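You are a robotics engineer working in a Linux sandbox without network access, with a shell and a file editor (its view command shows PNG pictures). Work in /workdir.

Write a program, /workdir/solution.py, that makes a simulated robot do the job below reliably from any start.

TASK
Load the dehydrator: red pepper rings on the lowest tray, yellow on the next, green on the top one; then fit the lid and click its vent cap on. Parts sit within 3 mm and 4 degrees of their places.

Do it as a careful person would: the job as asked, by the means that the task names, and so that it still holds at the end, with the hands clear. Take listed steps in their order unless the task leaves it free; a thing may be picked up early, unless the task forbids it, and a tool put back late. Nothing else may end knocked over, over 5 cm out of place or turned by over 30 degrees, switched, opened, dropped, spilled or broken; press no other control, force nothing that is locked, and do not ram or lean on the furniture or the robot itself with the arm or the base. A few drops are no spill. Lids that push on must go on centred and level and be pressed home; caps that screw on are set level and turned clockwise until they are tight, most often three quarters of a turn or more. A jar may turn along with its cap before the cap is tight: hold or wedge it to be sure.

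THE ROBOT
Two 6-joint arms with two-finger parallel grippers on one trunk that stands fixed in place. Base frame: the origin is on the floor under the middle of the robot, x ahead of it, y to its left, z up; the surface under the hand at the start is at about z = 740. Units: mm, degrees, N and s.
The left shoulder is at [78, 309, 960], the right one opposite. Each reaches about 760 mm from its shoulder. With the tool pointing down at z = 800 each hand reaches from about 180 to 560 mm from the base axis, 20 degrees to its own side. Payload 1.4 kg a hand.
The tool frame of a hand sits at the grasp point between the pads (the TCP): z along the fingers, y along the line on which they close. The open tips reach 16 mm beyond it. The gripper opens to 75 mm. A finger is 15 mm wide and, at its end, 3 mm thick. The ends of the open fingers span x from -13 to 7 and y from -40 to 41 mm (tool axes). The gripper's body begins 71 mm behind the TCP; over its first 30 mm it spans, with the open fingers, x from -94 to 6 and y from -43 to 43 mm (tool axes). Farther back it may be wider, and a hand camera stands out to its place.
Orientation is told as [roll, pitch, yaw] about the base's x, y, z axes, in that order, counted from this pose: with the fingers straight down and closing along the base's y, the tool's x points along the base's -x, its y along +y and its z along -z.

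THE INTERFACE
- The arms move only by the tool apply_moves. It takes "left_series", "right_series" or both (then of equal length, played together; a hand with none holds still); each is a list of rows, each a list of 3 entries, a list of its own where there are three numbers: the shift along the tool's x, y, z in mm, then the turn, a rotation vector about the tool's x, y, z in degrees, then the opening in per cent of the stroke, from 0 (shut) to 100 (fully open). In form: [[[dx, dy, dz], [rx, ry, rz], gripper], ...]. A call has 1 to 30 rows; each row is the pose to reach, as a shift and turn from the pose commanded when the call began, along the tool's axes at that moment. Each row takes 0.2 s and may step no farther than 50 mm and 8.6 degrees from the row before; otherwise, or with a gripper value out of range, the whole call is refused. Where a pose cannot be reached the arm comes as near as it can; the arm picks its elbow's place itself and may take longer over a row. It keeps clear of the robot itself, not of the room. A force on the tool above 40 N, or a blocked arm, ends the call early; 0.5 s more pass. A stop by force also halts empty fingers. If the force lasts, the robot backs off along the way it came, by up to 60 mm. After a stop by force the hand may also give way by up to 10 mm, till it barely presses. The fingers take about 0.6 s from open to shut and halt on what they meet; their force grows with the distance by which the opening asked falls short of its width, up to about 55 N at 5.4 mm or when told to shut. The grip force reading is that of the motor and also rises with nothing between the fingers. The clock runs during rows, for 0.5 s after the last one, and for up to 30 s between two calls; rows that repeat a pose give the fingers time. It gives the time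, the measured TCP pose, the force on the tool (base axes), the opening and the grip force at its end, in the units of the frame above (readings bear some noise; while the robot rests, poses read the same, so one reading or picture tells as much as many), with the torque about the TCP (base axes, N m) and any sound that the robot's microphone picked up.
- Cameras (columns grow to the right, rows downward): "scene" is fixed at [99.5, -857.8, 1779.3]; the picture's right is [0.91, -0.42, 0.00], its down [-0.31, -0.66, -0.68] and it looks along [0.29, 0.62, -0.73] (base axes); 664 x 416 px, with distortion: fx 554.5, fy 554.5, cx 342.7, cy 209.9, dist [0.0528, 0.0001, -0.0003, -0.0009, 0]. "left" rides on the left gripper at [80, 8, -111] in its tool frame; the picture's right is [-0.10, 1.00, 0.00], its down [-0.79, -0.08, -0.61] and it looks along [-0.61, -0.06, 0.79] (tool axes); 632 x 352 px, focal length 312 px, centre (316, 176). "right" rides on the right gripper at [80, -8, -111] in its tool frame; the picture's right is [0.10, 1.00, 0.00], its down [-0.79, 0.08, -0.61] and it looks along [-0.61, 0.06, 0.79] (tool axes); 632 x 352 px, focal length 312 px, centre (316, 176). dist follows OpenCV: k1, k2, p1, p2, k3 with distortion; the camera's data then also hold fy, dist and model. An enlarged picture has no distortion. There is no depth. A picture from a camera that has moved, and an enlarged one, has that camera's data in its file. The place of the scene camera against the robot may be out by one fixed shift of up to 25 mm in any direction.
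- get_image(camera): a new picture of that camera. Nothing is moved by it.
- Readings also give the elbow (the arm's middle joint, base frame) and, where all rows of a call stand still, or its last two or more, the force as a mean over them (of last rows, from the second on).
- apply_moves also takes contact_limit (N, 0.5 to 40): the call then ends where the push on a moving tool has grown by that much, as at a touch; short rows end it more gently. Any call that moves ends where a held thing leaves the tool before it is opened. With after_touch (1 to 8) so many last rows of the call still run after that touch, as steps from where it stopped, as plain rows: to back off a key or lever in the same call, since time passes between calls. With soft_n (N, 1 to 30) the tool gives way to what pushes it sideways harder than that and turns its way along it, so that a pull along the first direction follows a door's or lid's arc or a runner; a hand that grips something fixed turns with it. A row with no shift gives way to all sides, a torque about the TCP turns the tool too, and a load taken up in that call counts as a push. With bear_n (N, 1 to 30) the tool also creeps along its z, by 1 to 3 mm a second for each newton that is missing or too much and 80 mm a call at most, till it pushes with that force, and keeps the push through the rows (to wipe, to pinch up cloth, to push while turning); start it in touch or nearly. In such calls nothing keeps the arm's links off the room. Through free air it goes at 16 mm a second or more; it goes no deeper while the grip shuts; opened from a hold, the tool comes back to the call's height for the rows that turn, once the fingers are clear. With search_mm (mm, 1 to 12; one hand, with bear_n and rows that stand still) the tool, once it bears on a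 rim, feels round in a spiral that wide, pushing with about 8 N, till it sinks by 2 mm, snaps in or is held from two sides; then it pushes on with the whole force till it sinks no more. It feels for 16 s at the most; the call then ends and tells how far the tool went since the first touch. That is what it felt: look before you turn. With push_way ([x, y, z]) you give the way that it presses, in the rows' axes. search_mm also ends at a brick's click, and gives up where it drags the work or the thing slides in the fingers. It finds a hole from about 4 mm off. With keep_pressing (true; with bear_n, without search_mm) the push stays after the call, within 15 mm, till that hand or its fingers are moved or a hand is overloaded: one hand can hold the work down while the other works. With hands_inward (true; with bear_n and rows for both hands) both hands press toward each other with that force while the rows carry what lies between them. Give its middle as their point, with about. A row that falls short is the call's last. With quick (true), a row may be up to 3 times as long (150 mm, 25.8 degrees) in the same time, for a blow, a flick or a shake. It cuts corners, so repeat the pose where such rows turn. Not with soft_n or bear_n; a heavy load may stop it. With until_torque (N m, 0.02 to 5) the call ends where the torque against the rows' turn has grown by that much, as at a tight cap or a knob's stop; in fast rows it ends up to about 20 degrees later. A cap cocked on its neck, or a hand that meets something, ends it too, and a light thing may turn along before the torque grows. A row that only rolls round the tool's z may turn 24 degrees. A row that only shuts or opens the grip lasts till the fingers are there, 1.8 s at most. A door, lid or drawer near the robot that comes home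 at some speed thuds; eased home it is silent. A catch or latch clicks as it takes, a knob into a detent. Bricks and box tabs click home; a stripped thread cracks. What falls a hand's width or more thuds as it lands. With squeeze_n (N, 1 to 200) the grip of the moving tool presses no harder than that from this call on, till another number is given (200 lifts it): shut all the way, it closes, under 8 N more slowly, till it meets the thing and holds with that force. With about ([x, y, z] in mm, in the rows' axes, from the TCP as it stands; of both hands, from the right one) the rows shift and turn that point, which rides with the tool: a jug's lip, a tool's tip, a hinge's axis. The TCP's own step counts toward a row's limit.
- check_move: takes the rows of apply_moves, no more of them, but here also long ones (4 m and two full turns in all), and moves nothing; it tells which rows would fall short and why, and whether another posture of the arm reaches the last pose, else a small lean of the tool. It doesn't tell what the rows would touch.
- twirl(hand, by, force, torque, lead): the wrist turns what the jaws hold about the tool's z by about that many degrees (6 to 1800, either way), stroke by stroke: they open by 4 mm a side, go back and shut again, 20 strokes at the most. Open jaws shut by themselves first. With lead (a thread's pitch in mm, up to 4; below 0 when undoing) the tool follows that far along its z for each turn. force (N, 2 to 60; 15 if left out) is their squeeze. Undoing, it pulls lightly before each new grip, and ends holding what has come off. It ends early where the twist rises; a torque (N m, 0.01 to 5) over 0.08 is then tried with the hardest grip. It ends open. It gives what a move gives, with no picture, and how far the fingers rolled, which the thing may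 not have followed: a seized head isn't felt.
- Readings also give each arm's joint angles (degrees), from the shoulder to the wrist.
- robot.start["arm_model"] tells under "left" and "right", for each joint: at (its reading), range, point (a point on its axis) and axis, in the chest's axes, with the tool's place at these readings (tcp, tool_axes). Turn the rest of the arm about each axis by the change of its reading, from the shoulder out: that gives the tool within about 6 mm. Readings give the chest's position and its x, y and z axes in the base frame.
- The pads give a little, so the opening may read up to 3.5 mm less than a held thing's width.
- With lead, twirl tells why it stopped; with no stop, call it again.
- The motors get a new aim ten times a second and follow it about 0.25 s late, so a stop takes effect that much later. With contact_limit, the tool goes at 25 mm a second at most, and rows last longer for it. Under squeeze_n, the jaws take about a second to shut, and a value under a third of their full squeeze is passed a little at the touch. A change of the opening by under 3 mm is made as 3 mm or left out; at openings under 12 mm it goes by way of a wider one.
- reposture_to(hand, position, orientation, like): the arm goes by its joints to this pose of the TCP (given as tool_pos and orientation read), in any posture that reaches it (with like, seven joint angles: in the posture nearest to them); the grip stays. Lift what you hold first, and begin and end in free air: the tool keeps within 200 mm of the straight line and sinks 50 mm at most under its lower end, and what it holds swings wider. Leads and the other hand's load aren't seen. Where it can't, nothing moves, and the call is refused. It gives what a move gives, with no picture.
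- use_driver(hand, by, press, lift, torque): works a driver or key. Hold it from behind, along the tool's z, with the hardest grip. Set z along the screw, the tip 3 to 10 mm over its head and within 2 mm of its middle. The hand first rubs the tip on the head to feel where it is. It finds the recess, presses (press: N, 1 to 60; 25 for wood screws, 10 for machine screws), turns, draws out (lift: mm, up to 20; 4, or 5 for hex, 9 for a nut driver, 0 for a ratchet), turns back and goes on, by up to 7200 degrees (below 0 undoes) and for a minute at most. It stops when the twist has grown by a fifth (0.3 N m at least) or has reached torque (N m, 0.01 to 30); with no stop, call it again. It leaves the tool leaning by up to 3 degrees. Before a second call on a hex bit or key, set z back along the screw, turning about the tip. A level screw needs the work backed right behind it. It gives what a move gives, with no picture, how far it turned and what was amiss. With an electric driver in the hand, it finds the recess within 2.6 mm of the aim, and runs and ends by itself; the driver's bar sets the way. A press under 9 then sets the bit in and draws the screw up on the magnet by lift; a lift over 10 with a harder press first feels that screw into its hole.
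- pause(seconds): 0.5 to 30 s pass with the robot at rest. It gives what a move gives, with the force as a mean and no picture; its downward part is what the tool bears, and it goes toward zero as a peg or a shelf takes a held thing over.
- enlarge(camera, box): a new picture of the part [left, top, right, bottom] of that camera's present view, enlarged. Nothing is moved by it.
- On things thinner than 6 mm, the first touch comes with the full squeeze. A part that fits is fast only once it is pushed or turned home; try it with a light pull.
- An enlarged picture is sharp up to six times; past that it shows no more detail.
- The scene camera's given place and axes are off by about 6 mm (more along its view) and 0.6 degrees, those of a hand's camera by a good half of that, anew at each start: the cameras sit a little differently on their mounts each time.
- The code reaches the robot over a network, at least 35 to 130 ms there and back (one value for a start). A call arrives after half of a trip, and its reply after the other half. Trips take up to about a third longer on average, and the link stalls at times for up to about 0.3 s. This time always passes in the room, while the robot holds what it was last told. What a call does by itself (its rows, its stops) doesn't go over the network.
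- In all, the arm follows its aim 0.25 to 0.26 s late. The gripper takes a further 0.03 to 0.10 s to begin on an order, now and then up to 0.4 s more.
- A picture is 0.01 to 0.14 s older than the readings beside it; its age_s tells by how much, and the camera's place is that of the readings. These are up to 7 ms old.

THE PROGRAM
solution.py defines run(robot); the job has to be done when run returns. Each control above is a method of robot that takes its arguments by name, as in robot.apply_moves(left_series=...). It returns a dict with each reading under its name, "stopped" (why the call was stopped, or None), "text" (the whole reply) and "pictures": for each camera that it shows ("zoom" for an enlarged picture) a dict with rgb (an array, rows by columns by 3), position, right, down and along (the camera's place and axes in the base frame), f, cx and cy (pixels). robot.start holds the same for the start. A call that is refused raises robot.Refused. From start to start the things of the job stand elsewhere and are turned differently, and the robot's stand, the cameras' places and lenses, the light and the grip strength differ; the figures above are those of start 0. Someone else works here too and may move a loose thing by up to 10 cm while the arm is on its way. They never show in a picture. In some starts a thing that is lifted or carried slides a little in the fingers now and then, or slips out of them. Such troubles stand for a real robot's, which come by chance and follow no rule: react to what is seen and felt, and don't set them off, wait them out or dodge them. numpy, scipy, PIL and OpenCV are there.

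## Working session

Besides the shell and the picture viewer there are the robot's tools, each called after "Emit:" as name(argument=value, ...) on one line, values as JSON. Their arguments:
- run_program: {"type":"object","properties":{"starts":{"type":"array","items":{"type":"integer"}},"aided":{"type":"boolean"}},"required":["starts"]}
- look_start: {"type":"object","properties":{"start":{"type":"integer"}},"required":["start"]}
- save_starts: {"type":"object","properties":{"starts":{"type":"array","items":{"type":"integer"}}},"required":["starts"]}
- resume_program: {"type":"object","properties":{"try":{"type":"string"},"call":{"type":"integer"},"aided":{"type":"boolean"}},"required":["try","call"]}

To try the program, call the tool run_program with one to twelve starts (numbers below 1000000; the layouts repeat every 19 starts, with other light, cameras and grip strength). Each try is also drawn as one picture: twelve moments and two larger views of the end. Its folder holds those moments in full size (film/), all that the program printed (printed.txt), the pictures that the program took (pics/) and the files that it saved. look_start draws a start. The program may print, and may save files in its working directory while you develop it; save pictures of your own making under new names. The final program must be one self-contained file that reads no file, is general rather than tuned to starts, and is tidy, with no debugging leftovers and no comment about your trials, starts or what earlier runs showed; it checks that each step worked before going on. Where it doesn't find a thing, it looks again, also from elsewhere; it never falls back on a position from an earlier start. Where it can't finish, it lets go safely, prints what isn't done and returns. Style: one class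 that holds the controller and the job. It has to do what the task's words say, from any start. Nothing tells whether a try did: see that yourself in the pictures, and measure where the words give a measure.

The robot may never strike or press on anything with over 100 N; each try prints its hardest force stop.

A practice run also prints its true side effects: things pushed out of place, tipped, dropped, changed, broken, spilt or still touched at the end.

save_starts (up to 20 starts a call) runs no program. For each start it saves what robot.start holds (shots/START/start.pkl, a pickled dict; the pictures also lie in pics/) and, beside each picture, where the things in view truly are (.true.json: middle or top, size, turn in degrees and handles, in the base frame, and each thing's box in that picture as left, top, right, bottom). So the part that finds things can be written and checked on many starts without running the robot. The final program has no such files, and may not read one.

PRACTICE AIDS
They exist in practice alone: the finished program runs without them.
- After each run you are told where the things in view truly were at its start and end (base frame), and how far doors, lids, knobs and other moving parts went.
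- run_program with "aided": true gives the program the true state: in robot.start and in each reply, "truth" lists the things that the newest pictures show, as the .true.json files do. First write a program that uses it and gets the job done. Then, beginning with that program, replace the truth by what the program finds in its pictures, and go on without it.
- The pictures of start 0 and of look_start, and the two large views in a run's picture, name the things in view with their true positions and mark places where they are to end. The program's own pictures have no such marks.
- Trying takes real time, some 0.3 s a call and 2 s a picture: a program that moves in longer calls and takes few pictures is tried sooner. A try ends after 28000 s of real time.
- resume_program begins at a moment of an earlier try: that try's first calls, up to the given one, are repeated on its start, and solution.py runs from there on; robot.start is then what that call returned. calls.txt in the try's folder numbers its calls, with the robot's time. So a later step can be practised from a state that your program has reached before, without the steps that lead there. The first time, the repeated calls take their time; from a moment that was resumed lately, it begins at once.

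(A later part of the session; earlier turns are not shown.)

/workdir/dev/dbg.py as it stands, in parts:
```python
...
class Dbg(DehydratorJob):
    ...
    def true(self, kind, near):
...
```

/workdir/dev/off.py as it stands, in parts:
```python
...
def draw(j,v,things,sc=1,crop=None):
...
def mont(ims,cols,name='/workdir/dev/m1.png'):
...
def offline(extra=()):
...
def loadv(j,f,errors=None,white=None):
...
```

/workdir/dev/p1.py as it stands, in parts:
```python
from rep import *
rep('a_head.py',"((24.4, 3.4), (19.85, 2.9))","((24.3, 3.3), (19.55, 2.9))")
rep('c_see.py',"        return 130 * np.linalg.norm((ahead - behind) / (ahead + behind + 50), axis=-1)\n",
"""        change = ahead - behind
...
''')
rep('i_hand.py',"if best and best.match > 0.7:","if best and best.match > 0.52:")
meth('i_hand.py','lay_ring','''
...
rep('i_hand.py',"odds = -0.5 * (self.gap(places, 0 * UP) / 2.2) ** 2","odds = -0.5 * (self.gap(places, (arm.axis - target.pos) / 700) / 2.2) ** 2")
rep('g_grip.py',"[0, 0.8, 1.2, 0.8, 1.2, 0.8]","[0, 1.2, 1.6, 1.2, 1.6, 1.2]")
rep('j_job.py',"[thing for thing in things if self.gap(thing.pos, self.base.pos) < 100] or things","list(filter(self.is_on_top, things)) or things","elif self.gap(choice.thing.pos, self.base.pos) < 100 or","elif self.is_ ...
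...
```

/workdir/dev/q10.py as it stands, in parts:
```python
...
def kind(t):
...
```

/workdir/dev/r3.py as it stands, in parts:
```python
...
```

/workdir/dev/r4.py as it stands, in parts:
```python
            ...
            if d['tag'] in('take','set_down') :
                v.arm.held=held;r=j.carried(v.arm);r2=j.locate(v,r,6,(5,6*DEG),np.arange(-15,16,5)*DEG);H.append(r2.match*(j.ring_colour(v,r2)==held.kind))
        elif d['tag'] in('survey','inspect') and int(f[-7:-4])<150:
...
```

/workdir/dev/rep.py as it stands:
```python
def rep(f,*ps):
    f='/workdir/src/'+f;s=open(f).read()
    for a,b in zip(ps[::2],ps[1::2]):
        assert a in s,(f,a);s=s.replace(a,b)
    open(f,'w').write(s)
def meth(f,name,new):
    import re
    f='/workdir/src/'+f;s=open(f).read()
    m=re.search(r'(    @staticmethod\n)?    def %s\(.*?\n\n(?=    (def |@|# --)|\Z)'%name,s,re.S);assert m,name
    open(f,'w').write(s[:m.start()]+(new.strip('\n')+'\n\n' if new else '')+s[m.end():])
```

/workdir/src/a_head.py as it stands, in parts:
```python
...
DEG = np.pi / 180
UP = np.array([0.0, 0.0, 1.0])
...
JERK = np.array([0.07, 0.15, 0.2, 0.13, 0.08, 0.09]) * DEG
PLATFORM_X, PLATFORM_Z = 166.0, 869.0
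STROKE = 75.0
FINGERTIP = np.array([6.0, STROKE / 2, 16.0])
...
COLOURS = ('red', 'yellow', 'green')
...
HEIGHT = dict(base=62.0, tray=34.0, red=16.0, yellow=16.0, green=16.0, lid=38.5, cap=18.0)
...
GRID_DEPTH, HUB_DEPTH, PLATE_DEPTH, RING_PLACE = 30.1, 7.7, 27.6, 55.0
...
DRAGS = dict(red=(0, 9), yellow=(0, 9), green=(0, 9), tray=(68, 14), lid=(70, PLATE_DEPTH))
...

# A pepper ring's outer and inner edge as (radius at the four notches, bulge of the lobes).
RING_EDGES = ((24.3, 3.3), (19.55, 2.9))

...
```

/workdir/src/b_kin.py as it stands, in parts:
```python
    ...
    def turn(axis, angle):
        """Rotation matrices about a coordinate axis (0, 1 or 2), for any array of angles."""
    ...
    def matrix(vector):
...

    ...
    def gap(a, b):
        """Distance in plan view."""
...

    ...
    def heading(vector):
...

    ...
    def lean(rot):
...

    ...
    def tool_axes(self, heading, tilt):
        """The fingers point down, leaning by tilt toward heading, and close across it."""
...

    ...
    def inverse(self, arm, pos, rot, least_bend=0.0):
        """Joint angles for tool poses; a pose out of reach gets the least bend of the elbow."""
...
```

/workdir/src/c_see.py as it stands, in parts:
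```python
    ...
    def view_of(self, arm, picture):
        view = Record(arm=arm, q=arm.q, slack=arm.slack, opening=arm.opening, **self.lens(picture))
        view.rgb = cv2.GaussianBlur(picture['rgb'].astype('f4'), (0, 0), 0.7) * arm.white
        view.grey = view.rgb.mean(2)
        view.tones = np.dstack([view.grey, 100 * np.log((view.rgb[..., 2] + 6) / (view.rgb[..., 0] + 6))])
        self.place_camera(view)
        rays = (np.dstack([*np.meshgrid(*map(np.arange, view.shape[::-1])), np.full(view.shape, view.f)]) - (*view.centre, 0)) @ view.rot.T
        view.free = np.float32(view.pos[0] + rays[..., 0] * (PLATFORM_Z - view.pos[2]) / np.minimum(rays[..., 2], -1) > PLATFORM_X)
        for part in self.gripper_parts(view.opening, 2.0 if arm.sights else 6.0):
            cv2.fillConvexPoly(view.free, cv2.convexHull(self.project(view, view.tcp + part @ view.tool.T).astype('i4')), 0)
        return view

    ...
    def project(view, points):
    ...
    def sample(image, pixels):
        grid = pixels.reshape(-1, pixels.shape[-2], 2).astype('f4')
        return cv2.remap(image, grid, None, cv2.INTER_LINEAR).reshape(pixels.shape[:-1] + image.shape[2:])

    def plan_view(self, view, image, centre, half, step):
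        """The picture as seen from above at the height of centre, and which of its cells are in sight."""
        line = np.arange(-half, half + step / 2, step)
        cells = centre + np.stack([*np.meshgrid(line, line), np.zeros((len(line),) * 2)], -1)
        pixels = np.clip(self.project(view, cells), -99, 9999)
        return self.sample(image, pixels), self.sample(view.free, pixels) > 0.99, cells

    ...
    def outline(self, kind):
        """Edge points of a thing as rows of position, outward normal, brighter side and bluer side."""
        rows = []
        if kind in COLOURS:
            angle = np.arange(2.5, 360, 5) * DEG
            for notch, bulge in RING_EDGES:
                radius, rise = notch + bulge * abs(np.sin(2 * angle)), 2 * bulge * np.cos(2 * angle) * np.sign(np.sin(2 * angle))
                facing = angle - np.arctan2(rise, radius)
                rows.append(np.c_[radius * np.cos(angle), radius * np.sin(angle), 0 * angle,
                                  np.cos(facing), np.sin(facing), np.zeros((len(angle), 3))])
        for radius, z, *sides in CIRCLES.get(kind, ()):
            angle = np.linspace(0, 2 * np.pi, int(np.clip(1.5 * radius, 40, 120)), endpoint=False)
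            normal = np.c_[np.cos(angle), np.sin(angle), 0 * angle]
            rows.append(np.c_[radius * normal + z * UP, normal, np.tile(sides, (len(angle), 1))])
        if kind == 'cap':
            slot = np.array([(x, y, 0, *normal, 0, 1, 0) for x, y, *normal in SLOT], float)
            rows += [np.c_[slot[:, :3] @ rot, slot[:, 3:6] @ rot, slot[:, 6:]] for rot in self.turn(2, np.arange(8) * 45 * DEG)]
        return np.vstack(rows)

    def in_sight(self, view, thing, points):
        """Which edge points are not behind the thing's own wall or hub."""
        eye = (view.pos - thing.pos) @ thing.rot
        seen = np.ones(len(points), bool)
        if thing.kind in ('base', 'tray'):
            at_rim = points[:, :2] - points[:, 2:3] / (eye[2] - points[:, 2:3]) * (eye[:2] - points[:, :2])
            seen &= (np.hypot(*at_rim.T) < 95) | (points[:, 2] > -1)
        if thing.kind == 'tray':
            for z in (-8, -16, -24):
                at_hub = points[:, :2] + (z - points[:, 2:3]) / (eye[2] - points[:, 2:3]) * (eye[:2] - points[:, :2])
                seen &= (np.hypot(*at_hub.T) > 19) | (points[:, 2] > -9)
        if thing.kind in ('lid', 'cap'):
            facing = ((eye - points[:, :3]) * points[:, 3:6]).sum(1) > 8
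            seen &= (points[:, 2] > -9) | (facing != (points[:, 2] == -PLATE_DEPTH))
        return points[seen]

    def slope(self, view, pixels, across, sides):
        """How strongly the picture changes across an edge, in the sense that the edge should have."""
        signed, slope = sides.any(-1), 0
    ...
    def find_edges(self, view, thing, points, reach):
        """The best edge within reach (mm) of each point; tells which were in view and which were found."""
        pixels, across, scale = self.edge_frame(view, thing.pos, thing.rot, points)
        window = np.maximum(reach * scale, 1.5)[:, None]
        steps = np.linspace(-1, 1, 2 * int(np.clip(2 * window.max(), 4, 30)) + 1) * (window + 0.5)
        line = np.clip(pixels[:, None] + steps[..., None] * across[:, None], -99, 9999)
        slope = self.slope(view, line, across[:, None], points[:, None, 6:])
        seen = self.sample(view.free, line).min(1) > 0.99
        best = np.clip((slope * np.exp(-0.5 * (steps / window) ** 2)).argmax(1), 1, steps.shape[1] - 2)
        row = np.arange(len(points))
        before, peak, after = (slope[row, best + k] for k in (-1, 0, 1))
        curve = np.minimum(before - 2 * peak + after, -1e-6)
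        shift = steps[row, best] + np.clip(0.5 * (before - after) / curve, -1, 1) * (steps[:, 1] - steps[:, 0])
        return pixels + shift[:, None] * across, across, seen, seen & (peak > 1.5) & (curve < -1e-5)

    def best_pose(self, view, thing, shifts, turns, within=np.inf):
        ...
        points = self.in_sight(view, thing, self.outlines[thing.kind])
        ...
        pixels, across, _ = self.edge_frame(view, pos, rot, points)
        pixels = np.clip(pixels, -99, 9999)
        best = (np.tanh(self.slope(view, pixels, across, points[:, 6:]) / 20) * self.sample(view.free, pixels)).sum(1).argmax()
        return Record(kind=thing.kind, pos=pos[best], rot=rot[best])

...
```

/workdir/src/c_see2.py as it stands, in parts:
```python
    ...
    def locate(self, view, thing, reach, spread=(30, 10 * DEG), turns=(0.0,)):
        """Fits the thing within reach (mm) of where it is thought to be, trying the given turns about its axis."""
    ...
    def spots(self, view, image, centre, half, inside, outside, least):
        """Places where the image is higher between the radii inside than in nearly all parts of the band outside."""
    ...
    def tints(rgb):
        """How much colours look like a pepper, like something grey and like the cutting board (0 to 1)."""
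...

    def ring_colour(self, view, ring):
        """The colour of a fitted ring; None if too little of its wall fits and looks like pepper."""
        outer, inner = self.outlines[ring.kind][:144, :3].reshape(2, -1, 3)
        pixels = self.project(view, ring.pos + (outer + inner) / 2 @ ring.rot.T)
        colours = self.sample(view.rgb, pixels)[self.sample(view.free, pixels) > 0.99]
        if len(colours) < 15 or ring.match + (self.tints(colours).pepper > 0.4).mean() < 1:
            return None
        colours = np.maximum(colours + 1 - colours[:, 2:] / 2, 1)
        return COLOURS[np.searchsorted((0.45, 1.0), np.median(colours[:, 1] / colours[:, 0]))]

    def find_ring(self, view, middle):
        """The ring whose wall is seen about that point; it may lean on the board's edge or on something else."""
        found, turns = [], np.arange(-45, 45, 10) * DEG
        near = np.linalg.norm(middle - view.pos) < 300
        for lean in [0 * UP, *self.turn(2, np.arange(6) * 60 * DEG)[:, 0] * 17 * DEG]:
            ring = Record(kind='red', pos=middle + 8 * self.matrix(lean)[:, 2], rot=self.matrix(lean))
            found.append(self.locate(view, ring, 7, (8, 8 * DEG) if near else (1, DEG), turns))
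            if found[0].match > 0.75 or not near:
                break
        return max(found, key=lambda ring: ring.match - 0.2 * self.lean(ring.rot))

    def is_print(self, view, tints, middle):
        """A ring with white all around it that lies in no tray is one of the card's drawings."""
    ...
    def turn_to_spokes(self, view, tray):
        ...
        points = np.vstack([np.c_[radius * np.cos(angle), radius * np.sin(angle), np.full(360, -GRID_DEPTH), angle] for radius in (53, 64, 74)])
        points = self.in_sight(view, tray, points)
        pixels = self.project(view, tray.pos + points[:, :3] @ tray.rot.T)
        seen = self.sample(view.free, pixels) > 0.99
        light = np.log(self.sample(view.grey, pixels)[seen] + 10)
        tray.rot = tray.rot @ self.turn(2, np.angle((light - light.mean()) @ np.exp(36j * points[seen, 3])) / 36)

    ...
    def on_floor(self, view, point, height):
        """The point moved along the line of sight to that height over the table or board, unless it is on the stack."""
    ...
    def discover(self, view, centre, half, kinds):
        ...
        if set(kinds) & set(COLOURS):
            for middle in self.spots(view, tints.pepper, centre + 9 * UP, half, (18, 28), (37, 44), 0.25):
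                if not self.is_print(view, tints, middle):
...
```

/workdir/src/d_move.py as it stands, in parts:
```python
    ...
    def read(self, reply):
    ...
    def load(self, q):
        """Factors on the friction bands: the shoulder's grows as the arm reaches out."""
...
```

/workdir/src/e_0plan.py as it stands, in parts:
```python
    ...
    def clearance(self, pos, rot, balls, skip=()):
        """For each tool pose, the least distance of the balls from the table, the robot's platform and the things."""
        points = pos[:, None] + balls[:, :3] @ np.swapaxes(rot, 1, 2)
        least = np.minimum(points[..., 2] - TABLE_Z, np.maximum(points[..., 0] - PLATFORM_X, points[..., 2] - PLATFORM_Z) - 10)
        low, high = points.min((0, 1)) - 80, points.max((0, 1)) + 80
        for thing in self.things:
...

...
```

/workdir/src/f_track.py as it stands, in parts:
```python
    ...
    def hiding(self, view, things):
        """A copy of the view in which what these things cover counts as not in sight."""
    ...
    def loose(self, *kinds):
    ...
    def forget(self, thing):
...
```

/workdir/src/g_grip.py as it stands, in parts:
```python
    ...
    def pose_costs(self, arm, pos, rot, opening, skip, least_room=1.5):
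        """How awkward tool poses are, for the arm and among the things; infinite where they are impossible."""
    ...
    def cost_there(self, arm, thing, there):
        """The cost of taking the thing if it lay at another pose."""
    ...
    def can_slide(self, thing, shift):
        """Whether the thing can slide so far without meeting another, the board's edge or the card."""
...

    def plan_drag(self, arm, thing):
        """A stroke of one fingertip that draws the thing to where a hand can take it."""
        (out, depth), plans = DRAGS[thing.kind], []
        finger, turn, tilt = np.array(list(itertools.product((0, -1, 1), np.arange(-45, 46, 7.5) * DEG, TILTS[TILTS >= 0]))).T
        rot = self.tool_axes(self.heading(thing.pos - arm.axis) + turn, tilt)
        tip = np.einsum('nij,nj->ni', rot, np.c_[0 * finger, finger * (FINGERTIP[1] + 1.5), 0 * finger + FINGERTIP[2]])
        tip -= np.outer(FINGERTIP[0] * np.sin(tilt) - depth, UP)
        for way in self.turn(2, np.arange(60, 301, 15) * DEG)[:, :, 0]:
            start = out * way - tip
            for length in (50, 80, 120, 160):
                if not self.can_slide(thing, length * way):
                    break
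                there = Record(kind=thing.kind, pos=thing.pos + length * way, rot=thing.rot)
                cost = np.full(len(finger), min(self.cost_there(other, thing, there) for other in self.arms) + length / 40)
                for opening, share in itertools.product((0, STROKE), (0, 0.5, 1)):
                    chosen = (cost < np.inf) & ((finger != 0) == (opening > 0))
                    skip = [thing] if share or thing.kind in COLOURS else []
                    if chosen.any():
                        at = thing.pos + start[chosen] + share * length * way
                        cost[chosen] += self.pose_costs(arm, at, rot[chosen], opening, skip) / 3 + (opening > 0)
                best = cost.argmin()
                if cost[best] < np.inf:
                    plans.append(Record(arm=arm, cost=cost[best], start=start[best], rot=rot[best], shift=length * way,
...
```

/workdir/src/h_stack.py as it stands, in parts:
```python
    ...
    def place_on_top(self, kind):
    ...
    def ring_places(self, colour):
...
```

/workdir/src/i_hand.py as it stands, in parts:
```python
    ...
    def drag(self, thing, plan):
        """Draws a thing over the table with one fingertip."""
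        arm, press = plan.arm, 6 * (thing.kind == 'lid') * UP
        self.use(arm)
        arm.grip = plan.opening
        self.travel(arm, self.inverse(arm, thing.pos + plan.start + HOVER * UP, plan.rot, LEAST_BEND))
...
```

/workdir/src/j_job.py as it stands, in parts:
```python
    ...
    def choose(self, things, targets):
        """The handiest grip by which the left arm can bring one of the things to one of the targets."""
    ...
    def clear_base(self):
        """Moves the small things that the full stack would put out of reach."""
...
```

```bash
cd /workdir/dev && python3 - <<'E'
from rep import *
rep('a_head.py',"""# A pepper ring's outer and inner edge as (radius at the four notches, bulge of the lobes).
RING_EDGES = ((24.3, 3.3), (19.55, 2.9))""","""# A pepper ring's outer and inner edges as (radius at the four notches, bulge of the lobes, height).
RING_EDGES = ((24.3, 3.3, 0), (19.55, 2.9, 0), (23.2, 3.3, -16), (19.35, 2.9, -16))""")
rep('c_see.py',"for notch, bulge in RING_EDGES:","for notch, bulge, z in RING_EDGES:",
"radius * np.sin(angle), 0 * angle,\n                                  np.cos(facing)","radius * np.sin(angle), z + 0 * angle,\n                                  np.cos(facing)",
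"""        view.free = np.float32(view.pos[0] + rays[..., 0] * (PLATFORM_Z - view.pos[2]) / np.minimum(rays[..., 2], -1) > PLATFORM_X)""",
"""        drop = min(PLATFORM_Z - view.pos[2], 0)
        view.free = np.float32(view.pos[0] + rays[..., 0] * drop / np.minimum(rays[..., 2], -1) > PLATFORM_X)""",
"""        grid = pixels.reshape(-1, pixels.shape[-2], 2).astype('f4')
        return cv2.remap(image, grid, None, cv2.INTER_LINEAR).reshape(pixels.shape[:-1] + image.shape[2:])""",
"""        shape = pixels.shape[:-1] + image.shape[2:]
        if not pixels.size:
            return np.zeros(shape, 'f4')
        grid = np.clip(pixels, -99, 9999).reshape(-1, pixels.shape[-2], 2).astype('f4')
        return cv2.remap(image, grid, None, cv2.INTER_LINEAR).reshape(shape)""",
"pixels = np.clip(self.project(view, cells), -99, 9999)","pixels = self.project(view, cells)",
"line = np.clip(pixels[:, None] + steps[..., None] * across[:, None], -99, 9999)","line = pixels[:, None] + steps[..., None] * across[:, None]",
"        pixels = np.clip(pixels, -99, 9999)\n","")
meth('c_see.py','in_sight','''
    def in_sight(self, view, thing, points):
        """Those edge points that are not behind the thing's own wall or hub."""
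        def passes(z):
            return np.hypot(*(points[:, :2] + (z - depth) / (eye[2] - depth) * (eye[:2] - points[:, :2])).T)

        eye, depth = (view.pos - thing.pos) @ thing.rot, points[:, 2:3]
        facing = ((eye - points[:, :3]) * points[:, 3:6]).sum(1)
        if thing.kind in COLOURS:
            seen = np.where(np.hypot(*points[:, :2].T) > 22.7, facing > 0.2 * eye[2], passes(0) < 18)
        elif thing.kind in ('lid', 'cap'):
            seen = (points[:, 2] > -9) | ((facing > 8) != (points[:, 2] == -PLATE_DEPTH))
        else:
            seen = passes(0) < 95
        if thing.kind == 'tray':
            seen &= (np.min([passes(z) for z in (-8, -16, -24)], 0) > 19) | (points[:, 2] > -9)
        return points[seen | (points[:, 2] > -1)]
''')
meth('c_see2.py','ring_colour','''
    def ring_colour(self, view, ring):
        """The colour of a fitted ring, by its top or its wall; None if too little of it fits and looks like pepper."""
        top, foot = self.outlines[ring.kind].reshape(2, 144, -1)
        best, share = None, 1 - ring.match
        for points in ((top[:72, :3] + top[72:, :3]) / 2, self.in_sight(view, ring, foot)[:, :3] + 7 * UP):
            pixels = self.project(view, ring.pos + points @ ring.rot.T)
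            colours = self.sample(view.rgb, pixels)[self.sample(view.free, pixels) > 0.99]
            pepper = self.tints(colours).pepper > 0.4
            if len(colours) >= 15 and pepper.mean() > share:
                best, share = np.maximum(colours + 1 - colours[:, 2:] / 2, 1)[pepper], pepper.mean()
        return None if best is None else COLOURS[np.searchsorted((0.45, 1.0), np.median(best[:, 1] / best[:, 0]))]
''')
rep('c_see2.py',"self.locate(view, ring, 7, (8","self.locate(view, ring, 7 if found else 12, (8",
"""        light = np.log(self.sample(view.grey, pixels)[seen] + 10)
        tray.rot = tray.rot @ self.turn(2, np.angle((light - light.mean()) @ np.exp(36j * points[seen, 3])) / 36)""",
"""        if seen.sum() > 60:
            light = np.log(self.sample(view.grey, pixels)[seen] + 10)
            tray.rot = tray.rot @ self.turn(2, np.angle((light - light.mean()) @ np.exp(36j * points[seen, 3])) / 36)""")
E
python3 r4.py; python3 r3.py | grep -v '^ \[\|^\[\['
```

```text
025_start0 hit 48 miss 3 wrong 0 false 1 match [0.57 0.63 0.82] held 38 [0.27 0.55 0.68 0.76]
  miss [(20, 'r', 420, -213), (56, 'y', 684, 164), (110, 'y', 459, -300)]
  false [(110, 'y', 462, -331, 0.53)]
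025_start1 hit 22 miss 0 wrong 0 false 0 match [0.84 0.86 0.89] held 33 [0.5  0.65 0.68 0.72]
  miss []
  false []
025_start2 hit 22 miss 2 wrong 0 false 0 match [0.7  0.82 0.9 ] held 32 [0.41 0.56 0.59 0.66]
  miss [(31, 'g', 471, 48), (34, 'g', 471, 48)]
  false []
025_start6 hit 69 miss 3 wrong 0 false 0 match [0.59 0.78 0.9 ] held 14 [0.55 0.56 0.61 0.64]
  miss [(40, 'g', 351, -144), (54, 'g', 351, -144), (143, 'g', 351, -144)]
  false []
97.40907120704651
25 [683.33 334.33 754.  ] False [678.52 342.67 755.88] 0.6062992125984252 0.635 green
1 [0.89 0.98 1.17]
31 [688.   336.67 754.  ] False [678.85 341.98 755.95] 0.37272727272727274 0.5670103092783505 green
1 [0.89 0.98 1.17]
32 [676.33 341.33 754.  ] False [679.68 343.05 755.66] 0.6346153846153846 0.7918781725888325 green
1 [0.89 0.98 1.17]
```

```bash
cd /workdir/dev && cat > r5.py <<'E'
# usage: r5.py run:id:x:y ...  ring discovery near a place, drawn enlarged
from off import *
g,j=offline();globals().update(g)
ims=[]
for a in sys.argv[1:]:
    run,k,x,y=a.split(':');f='/workdir/runs/%s/v%03d.pkl'%(run,int(k));d=pickle.load(open(f,'rb'));j.things=d['things'];j.stack=d['stack']
    j.board=pickle.load(open('/workdir/runs/%s/v060.pkl'%run,'rb'))['board'];v=j.hiding(loadv(j,f),j.stack);c=np.array([float(x),float(y),745]);t=j.tints(v.rgb);R=[]
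    for m in j.spots(v,t.pepper,c+9*UP,45,(18,28),(37,44),0.05)[:2]:
        r=j.find_ring(v,j.on_floor(v,m,8));R+=[r,m];print(k,m,j.is_print(v,t,m),r.pos,'%.2f %.2f'%(r.match,r.shown),j.lean(r.rot)/DEG,j.ring_colour(v,r),np.linalg.norm(r.pos-v.pos).round())
    print('  strong',len(j.spots(v,t.pepper,c+9*UP,45,(18,28),(37,44),0.25)))
    im=np.pad(draw(j,v,R,3),((200,200),(200,200),(0,0)));p=(j.project(v,c+10*UP)*3).astype(int)+200;ims.append(im[p[1]-150:p[1]+150,p[0]-200:p[0]+200])
mont(ims,3)
E
python3 r5.py 025_start0:20:410:-213 025_start0:56:675:170 025_start0:110:455:-300 025_start2:31:468:44 025_start2:34:468:44 025_start6:40:358:-148 025_start6:54:358:-148 025_start6:143:358:-148 025_start6:31:678:343
```

```text
20 [ 416.67 -211.    754.  ] False [ 415.1  -211.92  765.51] 0.70 1.00 0.56134099282876 red 335.0
  strong 0
56 [684.   169.67 754.  ] False [680.53 167.54 753.98] 0.44 0.74 4.532769082940877 yellow 272.0
56 [665.33 127.67 754.  ] False [676.34 135.1  756.42] 0.33 0.88 15.792447018449801 None 267.0
  strong 1
110 [ 459.33 -316.67  754.  ] False [ 462.92 -331.7   756.36] 0.52 1.00 0.44583217878869175 yellow 359.0
110 [ 417.33 -309.67  754.  ] False [ 417.29 -290.14  766.  ] 0.23 0.83 0.3558921223121529 None 305.0
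  strong 1
31 [481.67  57.67 754.  ] False [478.23  50.53 760.16] 0.42 0.87 0.7291777865900563 green 278.0
31 [446.67  83.33 754.  ] False [453.67  76.63 758.8 ] 0.28 0.90 0.6288226394320497 None 270.0
  strong 1
34 [472.33  43.67 754.  ] False [484.42  39.79 755.92] 0.34 1.00 0.13334791384734623 green 393.0
34 [465.33  85.67 754.  ] False [467.37  73.19 755.98] 0.34 1.00 0.25289726108844485 None 370.0
  strong 1
40 [ 355.33 -148.33  754.  ] False [ 355.42 -143.95  755.96] 0.36 1.00 0.567758994096288 green 368.0
40 [ 395. -167.  754.] False [ 400.94 -159.58  756.14] 0.32 1.00 0.38955836419890005 None 359.0
  strong 1
54 [ 355.33 -150.67  754.  ] False [ 357.4  -150.32  755.79] 0.38 1.00 0.5163874620036257 green 358.0
54 [ 385.67 -181.    754.  ] False [ 397.28 -166.49  756.01] 0.22 0.93 0.09524014925782841 None 377.0
  strong 2
143 [ 357.67 -153.    754.  ] False [ 359.19 -154.01  755.76] 0.42 0.95 0.7197460631962317 green 303.0
143 [ 315.67 -157.67  754.  ] False [ 318.66 -149.65  756.06] 0.29 0.71 0.12486110280613787 None 293.0
  strong 1
31 [689.33 338.   754.  ] False [679.32 341.96 755.95] 0.35 0.58 0.18898784837003807 green 446.0
31 [705.67 377.67 754.  ] False [716.25 369.44 756.05] 0.32 0.93 0.12141209971552315 None 480.0
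  strong 1
```

View /workdir/dev/m1.png

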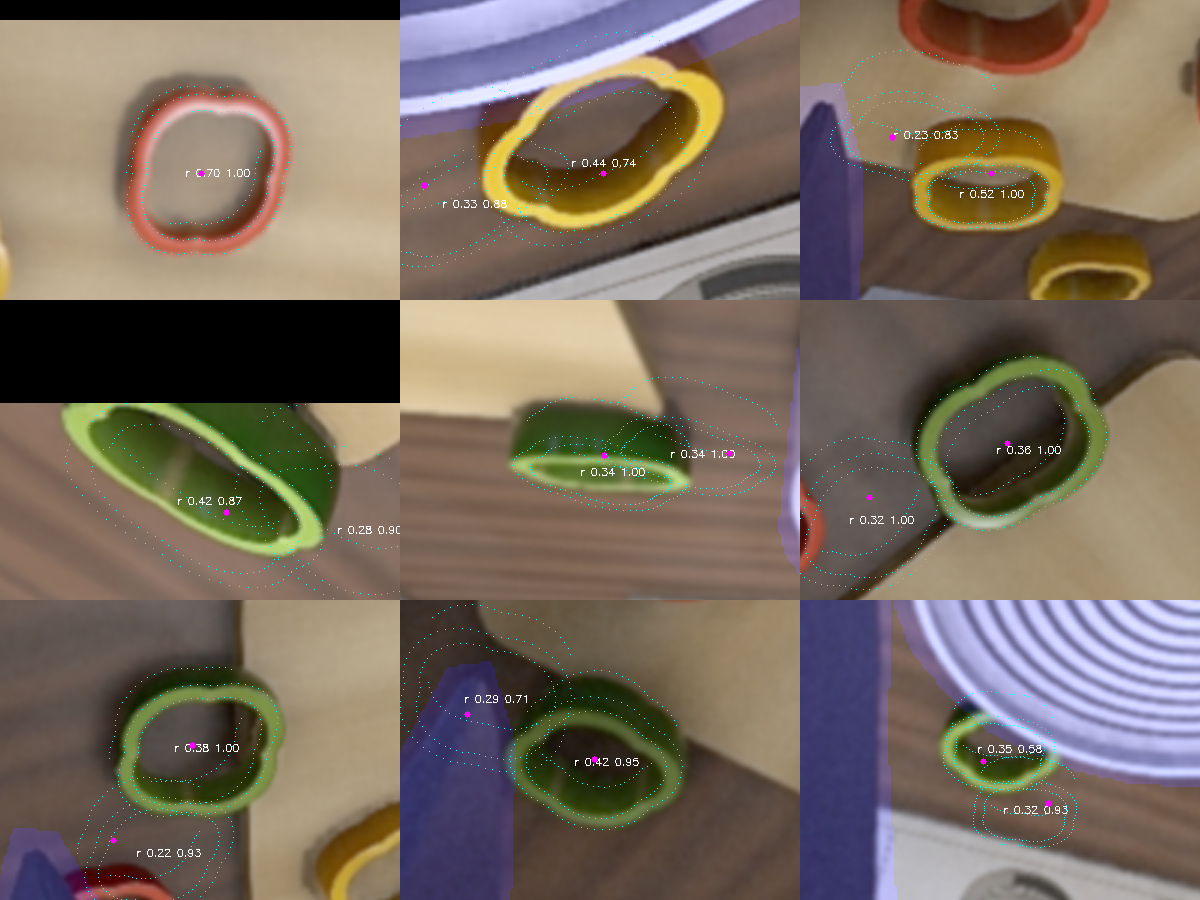

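```bash
cd /workdir/dev && python3 - <<'E'
from rep import *
meth('c_see2.py','find_ring','''
    def find_ring(self, view, middle):
        """The ring whose wall is seen about that point; it may lean on the board's edge or on something else."""
        found, turns = [], np.arange(-45, 45, 10) * DEG
        spread = (8, 8 * DEG) if np.linalg.norm(middle - view.pos) < 300 else (2, 2 * DEG)
        leans = self.matrix(self.turn(2, np.arange(6) * 60 * DEG)[:, 0] * 17 * DEG)
        for rot, reach in [(np.eye(3), 7), (np.eye(3), 18), *zip(leans, [8] * 6)]:
            found.append(self.locate(view, Record(kind='red', pos=middle + 8 * rot[:, 2], rot=rot), reach, spread, turns))
            if found[-1].match > 0.75:
                break
        return max(found, key=lambda ring: ring.match - 0.2 * self.lean(ring.rot))
''')
rep('c_see2.py',"(18, 28), (37, 44), 0.25)","(18, 28), (37, 44), 0.2)")
E
python3 r4.py; cat q10.py q11.py
```

```text
025_start0 hit 50 miss 1 wrong 0 false 2 match [0.6  0.68 0.85] held 38 [0.27 0.55 0.68 0.76]
  miss [(110, 'y', 459, -300)]
  false [(110, 'y', 462, -330, 0.49), (110, 'y', 445, -362, 0.48)]
025_start1 hit 22 miss 0 wrong 0 false 0 match [0.85 0.87 0.9 ] held 33 [0.5  0.65 0.68 0.72]
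  miss []
  false []
025_start2 hit 22 miss 2 wrong 0 false 0 match [0.79 0.85 0.92] held 32 [0.41 0.56 0.59 0.66]
  miss [(31, 'g', 471, 48), (34, 'g', 471, 48)]
  false []
025_start6 hit 72 miss 0 wrong 0 false 0 match [0.59 0.85 0.93] held 14 [0.55 0.56 0.61 0.64]
  miss []
  false []
197.79570126533508
from off import *
g,j=offline();globals().update(g)
def kind(t):
    n=t['name'];return ([k for k in COUNT if k in n.split()[-1] or (k in COLOURS and n.startswith(k))]+[''])[0]
j.left,j.right=j.arms=[Record(name=n,axis=np.array([60.,y,0]),errors=np.zeros(15)) for n,y in(('left',300),('right',-300))]
for s in range(19):
    T={}
    for f in glob.glob(f'../shots/{s}/pics/*.true.json'):
        for t in json.load(open(f))['things']: T[tuple(t['centre'])]=t
    j.things=[Record(kind=kind(t),pos=np.array(t['centre'])+HEIGHT[kind(t)]/2*UP,rot=j.turn(2,t['yaw']*DEG),placed='base' in t['name']) for t in T.values() if kind(t)]
    j.base=[t for t in j.things if t.placed][0];j.stack=[j.base];j.board=None
    j.card_foot=max(t.pos[0]+RADIUS[t.kind]+8 for t in j.things if abs(t.pos[1]-j.base.pos[1])<150);o=[];t0=time.time()
    for lev,col in enumerate(COLOURS):
        top=Record(kind='tray',pos=j.base.pos+26*(lev+1)*UP,rot=j.base.rot,placed=True)
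        t=min(j.loose('tray'),key=lambda t:j.gap(t.pos,j.left.axis));c=j.best_grip(j.left,t,top).cost
        o.append('T%.0f'%c if c<np.inf else 'T[%.0f]'%j.best_grip(j.left,t).cost);j.forget(t);j.things.append(top);j.stack.append(top)
        for k,t in enumerate(j.loose(col)):
            tg=Record(kind=col,pos=top.pos+j.base.rot@j.turn(2,(45+90*k)*DEG)@[55,0,-14.1],rot=j.base.rot,placed=True)
            c=j.best_grip(j.left,t,tg).cost
            if c<np.inf: o.append('%.0f'%c)
            else:
                c=[j.best_grip(a,t).cost for a in j.arms];o.append('LR'[np.argmin(c)]+'%.0f'%min(c)+('(%d,%d)'%tuple(t.pos[:2]) if min(c)==np.inf else ''))
            j.forget(t);j.things.append(tg)
    print(s,' '.join(o),'%.1fs'%(time.time()-t0))
exec(open('q10.py').read().split('for s in range(19)')[0])
def load(s):
    T={}
    for f in glob.glob(f'../shots/{s}/pics/*.true.json'):
        for t in json.load(open(f))['things']: T[tuple(t['centre'])]=t
    j.things=[Record(kind=kind(t),pos=np.array(t['centre'])+HEIGHT[kind(t)]/2*UP,rot=j.turn(2,t['yaw']*DEG),placed='base' in t['name']) for t in T.values() if kind(t)]
    j.base=[t for t in j.things if t.placed][0];j.stack=[j.base];j.board=None
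    j.card_foot=j.base.pos[0]+210
if __name__=='__main__':
  for s in range(19):
    load(s)
    for t in j.loose(*COLOURS):
        o=[]
        for lev in range(4):
            j.things.append(Record(kind='base',pos=j.base.pos+26*lev*UP,rot=j.base.rot,placed=True));o.append(min(j.best_grip(a,t).cost for a in j.arms));j.things.pop()
        if max(o)>8:
            a=j.left;p,R=j.grips(t.kind);p=t.pos+p@t.rot.T;R=t.rot@R;q=j.inverse(a,p,R);ok=j.reachable(a,q)&(q[...,2]>LEAST_BEND)
            print(s,t.kind,t.pos[:2],np.array(o),'reach',ok.sum(),'room',j.clearance(p[ok]+4*UP,R[ok],j.hand_balls(a,72),[t]).max() if ok.any() else None)
```

```bash
cd /workdir/dev && python3 - <<'E'
from rep import *
rep('e_0plan.py',"""        low, high = points.min((0, 1)) - 80""","""        least = np.minimum(least, self.gap(abs(points), self.left.axis) - SHOULDER_RADIUS)
        low, high = points.min((0, 1)) - 80""","from the table, the robot's platform and the things","from the table, the robot's body and the things")
rep('a_head.py',"PLATFORM_X, PLATFORM_Z = 166.0, 869.0","PLATFORM_X, PLATFORM_Z, SHOULDER_RADIUS = 166.0, 869.0, 55.0")
meth('g_grip.py','plan_drag','''
    def plan_drag(self, arm, thing):
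        """A stroke of the shut fingers' tips that draws the thing to where a hand can take it."""
        (out, depth), strokes = DRAGS[thing.kind], []
        for way in self.turn(2, np.arange(60, 301, 15) * DEG)[:, :, 0]:
            for length in itertools.takewhile(lambda length: self.can_slide(thing, length * way), (50, 80, 120, 160)):
                there = Record(kind=thing.kind, pos=thing.pos + length * way, rot=thing.rot)
                strokes.append((min(self.cost_there(other, thing, there) for other in self.arms) + length / 40, length, way))
        turn, tilt, roll = np.array(list(itertools.product((-30, -15, 0, 15, 30), range(0, 56, 10), (0, -45, 45, -90, 90)))).T * DEG
        rot = self.tool_axes(self.heading(thing.pos - arm.axis) + turn, tilt) @ self.turn(2, roll)
        tip = FINGERTIP[2] * rot[..., 2] - np.outer(FINGERTIP[0] * np.sin(tilt) - depth, UP)
        best = Record(cost=np.inf)
        for after, length, way in sorted(strokes, key=lambda stroke: stroke[0]):
            cost = np.full(len(rot), after)
            for share in (0, 0.5, 1):
                hopeful = cost < best.cost
                at = thing.pos + (out + share * length) * way - tip[hopeful]
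                cost[hopeful] += self.pose_costs(arm, at, rot[hopeful], 0.0, [thing] if share or not out else []) / 2
            if cost.min() < best.cost:
                best = Record(arm=arm, cost=cost.min(), start=out * way - tip[cost.argmin()], rot=rot[cost.argmin()], shift=length * way)
        return best if best.cost < np.inf else None
''')
rep('i_hand.py',"arm.grip = plan.opening","arm.grip = 0.0","with one fingertip","with the tips of the shut fingers")
E
cat > r6.py <<'E'
# plans of the whole job on the true layouts, with ideal execution
exec(open('q10.py').read().split('for s in range(19)')[0])
for a in sys.argv[1:]:
    if '=' in a: exec(a,g)
def load(s):
    T={}
    for f in glob.glob(f'../shots/{s}/pics/*.true.json'):
        for t in json.load(open(f))['things']: T[tuple(t['centre'])]=t
    j.things=[Record(kind=kind(t),pos=np.array(t['centre'])+HEIGHT[kind(t)]/2*UP,rot=j.turn(2,t['yaw']*DEG),placed='base' in t['name']) for t in T.values() if kind(t)]
    j.base=[t for t in j.things if t.placed][0];j.stack=[j.base]
    b=[t for t in T.values() if 'board' in t['name']][0];j.board=cv2.boxPoints((tuple(b['centre'][:2]),tuple(b['size'][:2]),b['yaw']))
    j.card_foot=j.base.pos[0]+228;j.table=np.array([[j.card_foot-490,j.base.pos[1]-610],[j.card_foot+200,j.base.pos[1]+615]])
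def bend(a,p,r): return j.inverse(a,p,r)[2]/DEG
def nm(t): return '%s(%d,%d)'%(t.kind[0],*t.pos[:2])
C=type(j)
def take(s,a,t,gr): s.cur=t;s.note_=' %s%.0f/b%.0f/t%.0f'%(a.name[0].upper(),gr.cost,bend(a,t.pos+t.rot@gr.pos,t.rot@gr.rot),np.arccos(-gr.rot[2,2])/DEG);return True
def set_down(s,a,spot):
    if s.cur.kind not in COLOURS or a is s.left: o.append('relay:'+nm(s.cur)+s.note_)
    s.cur.pos,s.cur.rot=spot.pos,spot.rot;return True
def drag(s,t,p):
    q=j.inverse(p.arm,t.pos+p.start,p.rot)/DEG;o.append('DRAG:%s %s%.0f/b%.0f/t%.0f/r%.0f ->(%d,%d)'%(nm(t),p.arm.name[0].upper(),p.cost,q[2],np.arccos(-p.rot[2,2])/DEG,q[5],*p.shift[:2]));t.pos=t.pos+p.shift
C.take,C.set_down,C.drag,C.inspect=take,set_down,drag,lambda *a:True
def bring(kind,targets):
    if not j.loose(kind): o.append('?'+kind);return targets[0]
    for _ in range(5):
        c=j.choose(j.loose(kind),targets)
        if c.cost<g['HANDY'] or not any(map(j.relay,sorted(j.loose(kind),key=lambda t:j.gap(t.pos,j.left.axis)))): break
    if c.cost>=g['HANDY']: o.append('!!!%s %.0f'%(nm(c.thing),c.cost))
    j.forget(c.thing);c.target.placed=True;j.things.append(c.target);return c.target
for s in [int(a) for a in sys.argv[1:] if a.isdigit()] or range(19):
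    load(s);o=[];t0=time.time();j.clear_base();o.append('|')
    for col in COLOURS:
        j.stack.append(bring('tray',[j.place_on_top('tray')]));P=j.ring_places(col)
        for k in range(4): p=bring(col,P);P=[x for x in P if x is not p]
    for k in('lid','cap'): j.stack.append(bring(k,[j.place_on_top(k)]))
    print(s,j.base.pos[:2],'  '.join(o),'%.0fs'%(time.time()-t0),flush=True)
E
(python3 r6.py 0 1 2 3 4 5 6 7 8 > /tmp/a.txt 2>&1 &  python3 r6.py 9 10 11 12 13 14 15 16 17 18 > /tmp/b.txt 2>&1; wait); cat /tmp/a.txt /tmp/b.txt
```

```text
Traceback (most recent call last):
  File "/workdir/dev/r6.py", line 31, in <module>
    load(s);o=[];t0=time.time();j.clear_base();o.append('|')
    ~~~~^^^
  File "/workdir/dev/r6.py", line 11, in load
    b=[t for t in T.values() if 'board' in t['name']][0];j.board=cv2.boxPoints((tuple(b['centre'][:2]),tuple(b['size'][:2]),b['yaw']))
      ~~~~~~~~~~~~~~~~~~~~~~~~~~~~~~~~~~~~~~~~~~~~~~~^^^
IndexError: list index out of range
Traceback (most recent call last):
  File "/workdir/dev/r6.py", line 31, in <module>
    load(s);o=[];t0=time.time();j.clear_base();o.append('|')
    ~~~~^^^
  File "/workdir/dev/r6.py", line 11, in load
    b=[t for t in T.values() if 'board' in t['name']][0];j.board=cv2.boxPoints((tuple(b['centre'][:2]),tuple(b['size'][:2]),b['yaw']))
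      ~~~~~~~~~~~~~~~~~~~~~~~~~~~~~~~~~~~~~~~~~~~~~~~^^^
IndexError: list index out of range
```

```bash
cd /workdir/dev && cat lay.py; cd ..; python3 -c "
import json,glob
for s in range(19):
    T={}
    for f in glob.glob(f'shots/{s}/pics/*.true.json'):
        for t in json.load(open(f))['things']: T[tuple(t['centre'])]=t
    print(s,len(T),[(t['name'][:12],t['centre'],t['size']) for t in T.values() if 'ring' not in t['name'] and 'tray' not in t['name'] and 'base' not in t['name']])
" | cut -c1-250
```

```text
import json,glob,cv2,numpy as np
from PIL import Image
tiles=[]
for s in range(19):
    T={}
    for f in glob.glob(f'shots/{s}/pics/*.true.json'):
        for t in json.load(open(f))['things']: T[(t['name'],tuple(t['centre']))]=t
    im=np.full((330,520,3),255,'u1'); sc=.32
    P=lambda x,y:(int(320-y*sc),int(320-x*sc))
    for y in(300,-300):
        cv2.circle(im,P(60,y),3,(0,0,0),-1); cv2.circle(im,P(60,y),int(480*sc),(200,200,200),1); cv2.circle(im,P(60,y),int(650*sc),(230,230,230),1)
    for t in T.values():
        n=t['name'];c=t['centre']
        col=(255,0,0) if 'red' in n else (220,180,0) if 'yellow' in n else (0,160,0) if 'green' in n else (0,0,255) if 'base' in n else (0,200,200) if 'lid' in n else (90,90,90)
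        if 'pepper' in n or 'tray' in n or 'base' in n or 'lid' in n or 'cap' in n: cv2.circle(im,P(c[0],c[1]),int(t['size'][0]/2*sc),col,2 if t['tilt']<3 else -1)
        else: cv2.putText(im,n[:12],P(c[0],c[1]),0,.4,(0,0,0))
        if 'pepper' in n and c[2]>755: cv2.circle(im,P(c[0],c[1]),1,(0,0,0),-1)
    cv2.putText(im,str(s)+' n=%d'%len(T),(5,20),0,.6,(0,0,0),2); cv2.rectangle(im,(0,0),(519,329),(0,0,0))
    tiles.append(im)
tiles.append(tiles[0]*0)
Image.fromarray(np.vstack([np.hstack(tiles[i:i+4]) for i in range(0,20,4)])).save('dev/lay.png')
0 16 []
1 16 []
2 16 []
3 16 []
4 16 []
5 16 []
6 16 []
7 16 []
8 16 []
9 16 []
10 16 []
11 16 []
12 16 []
13 16 []
14 16 []
15 16 [('dehydrator l', [627.0, -26.0, 759.0], [200.0, 200.0, 39.0])]
16 16 []
17 16 []
18 16 []
```

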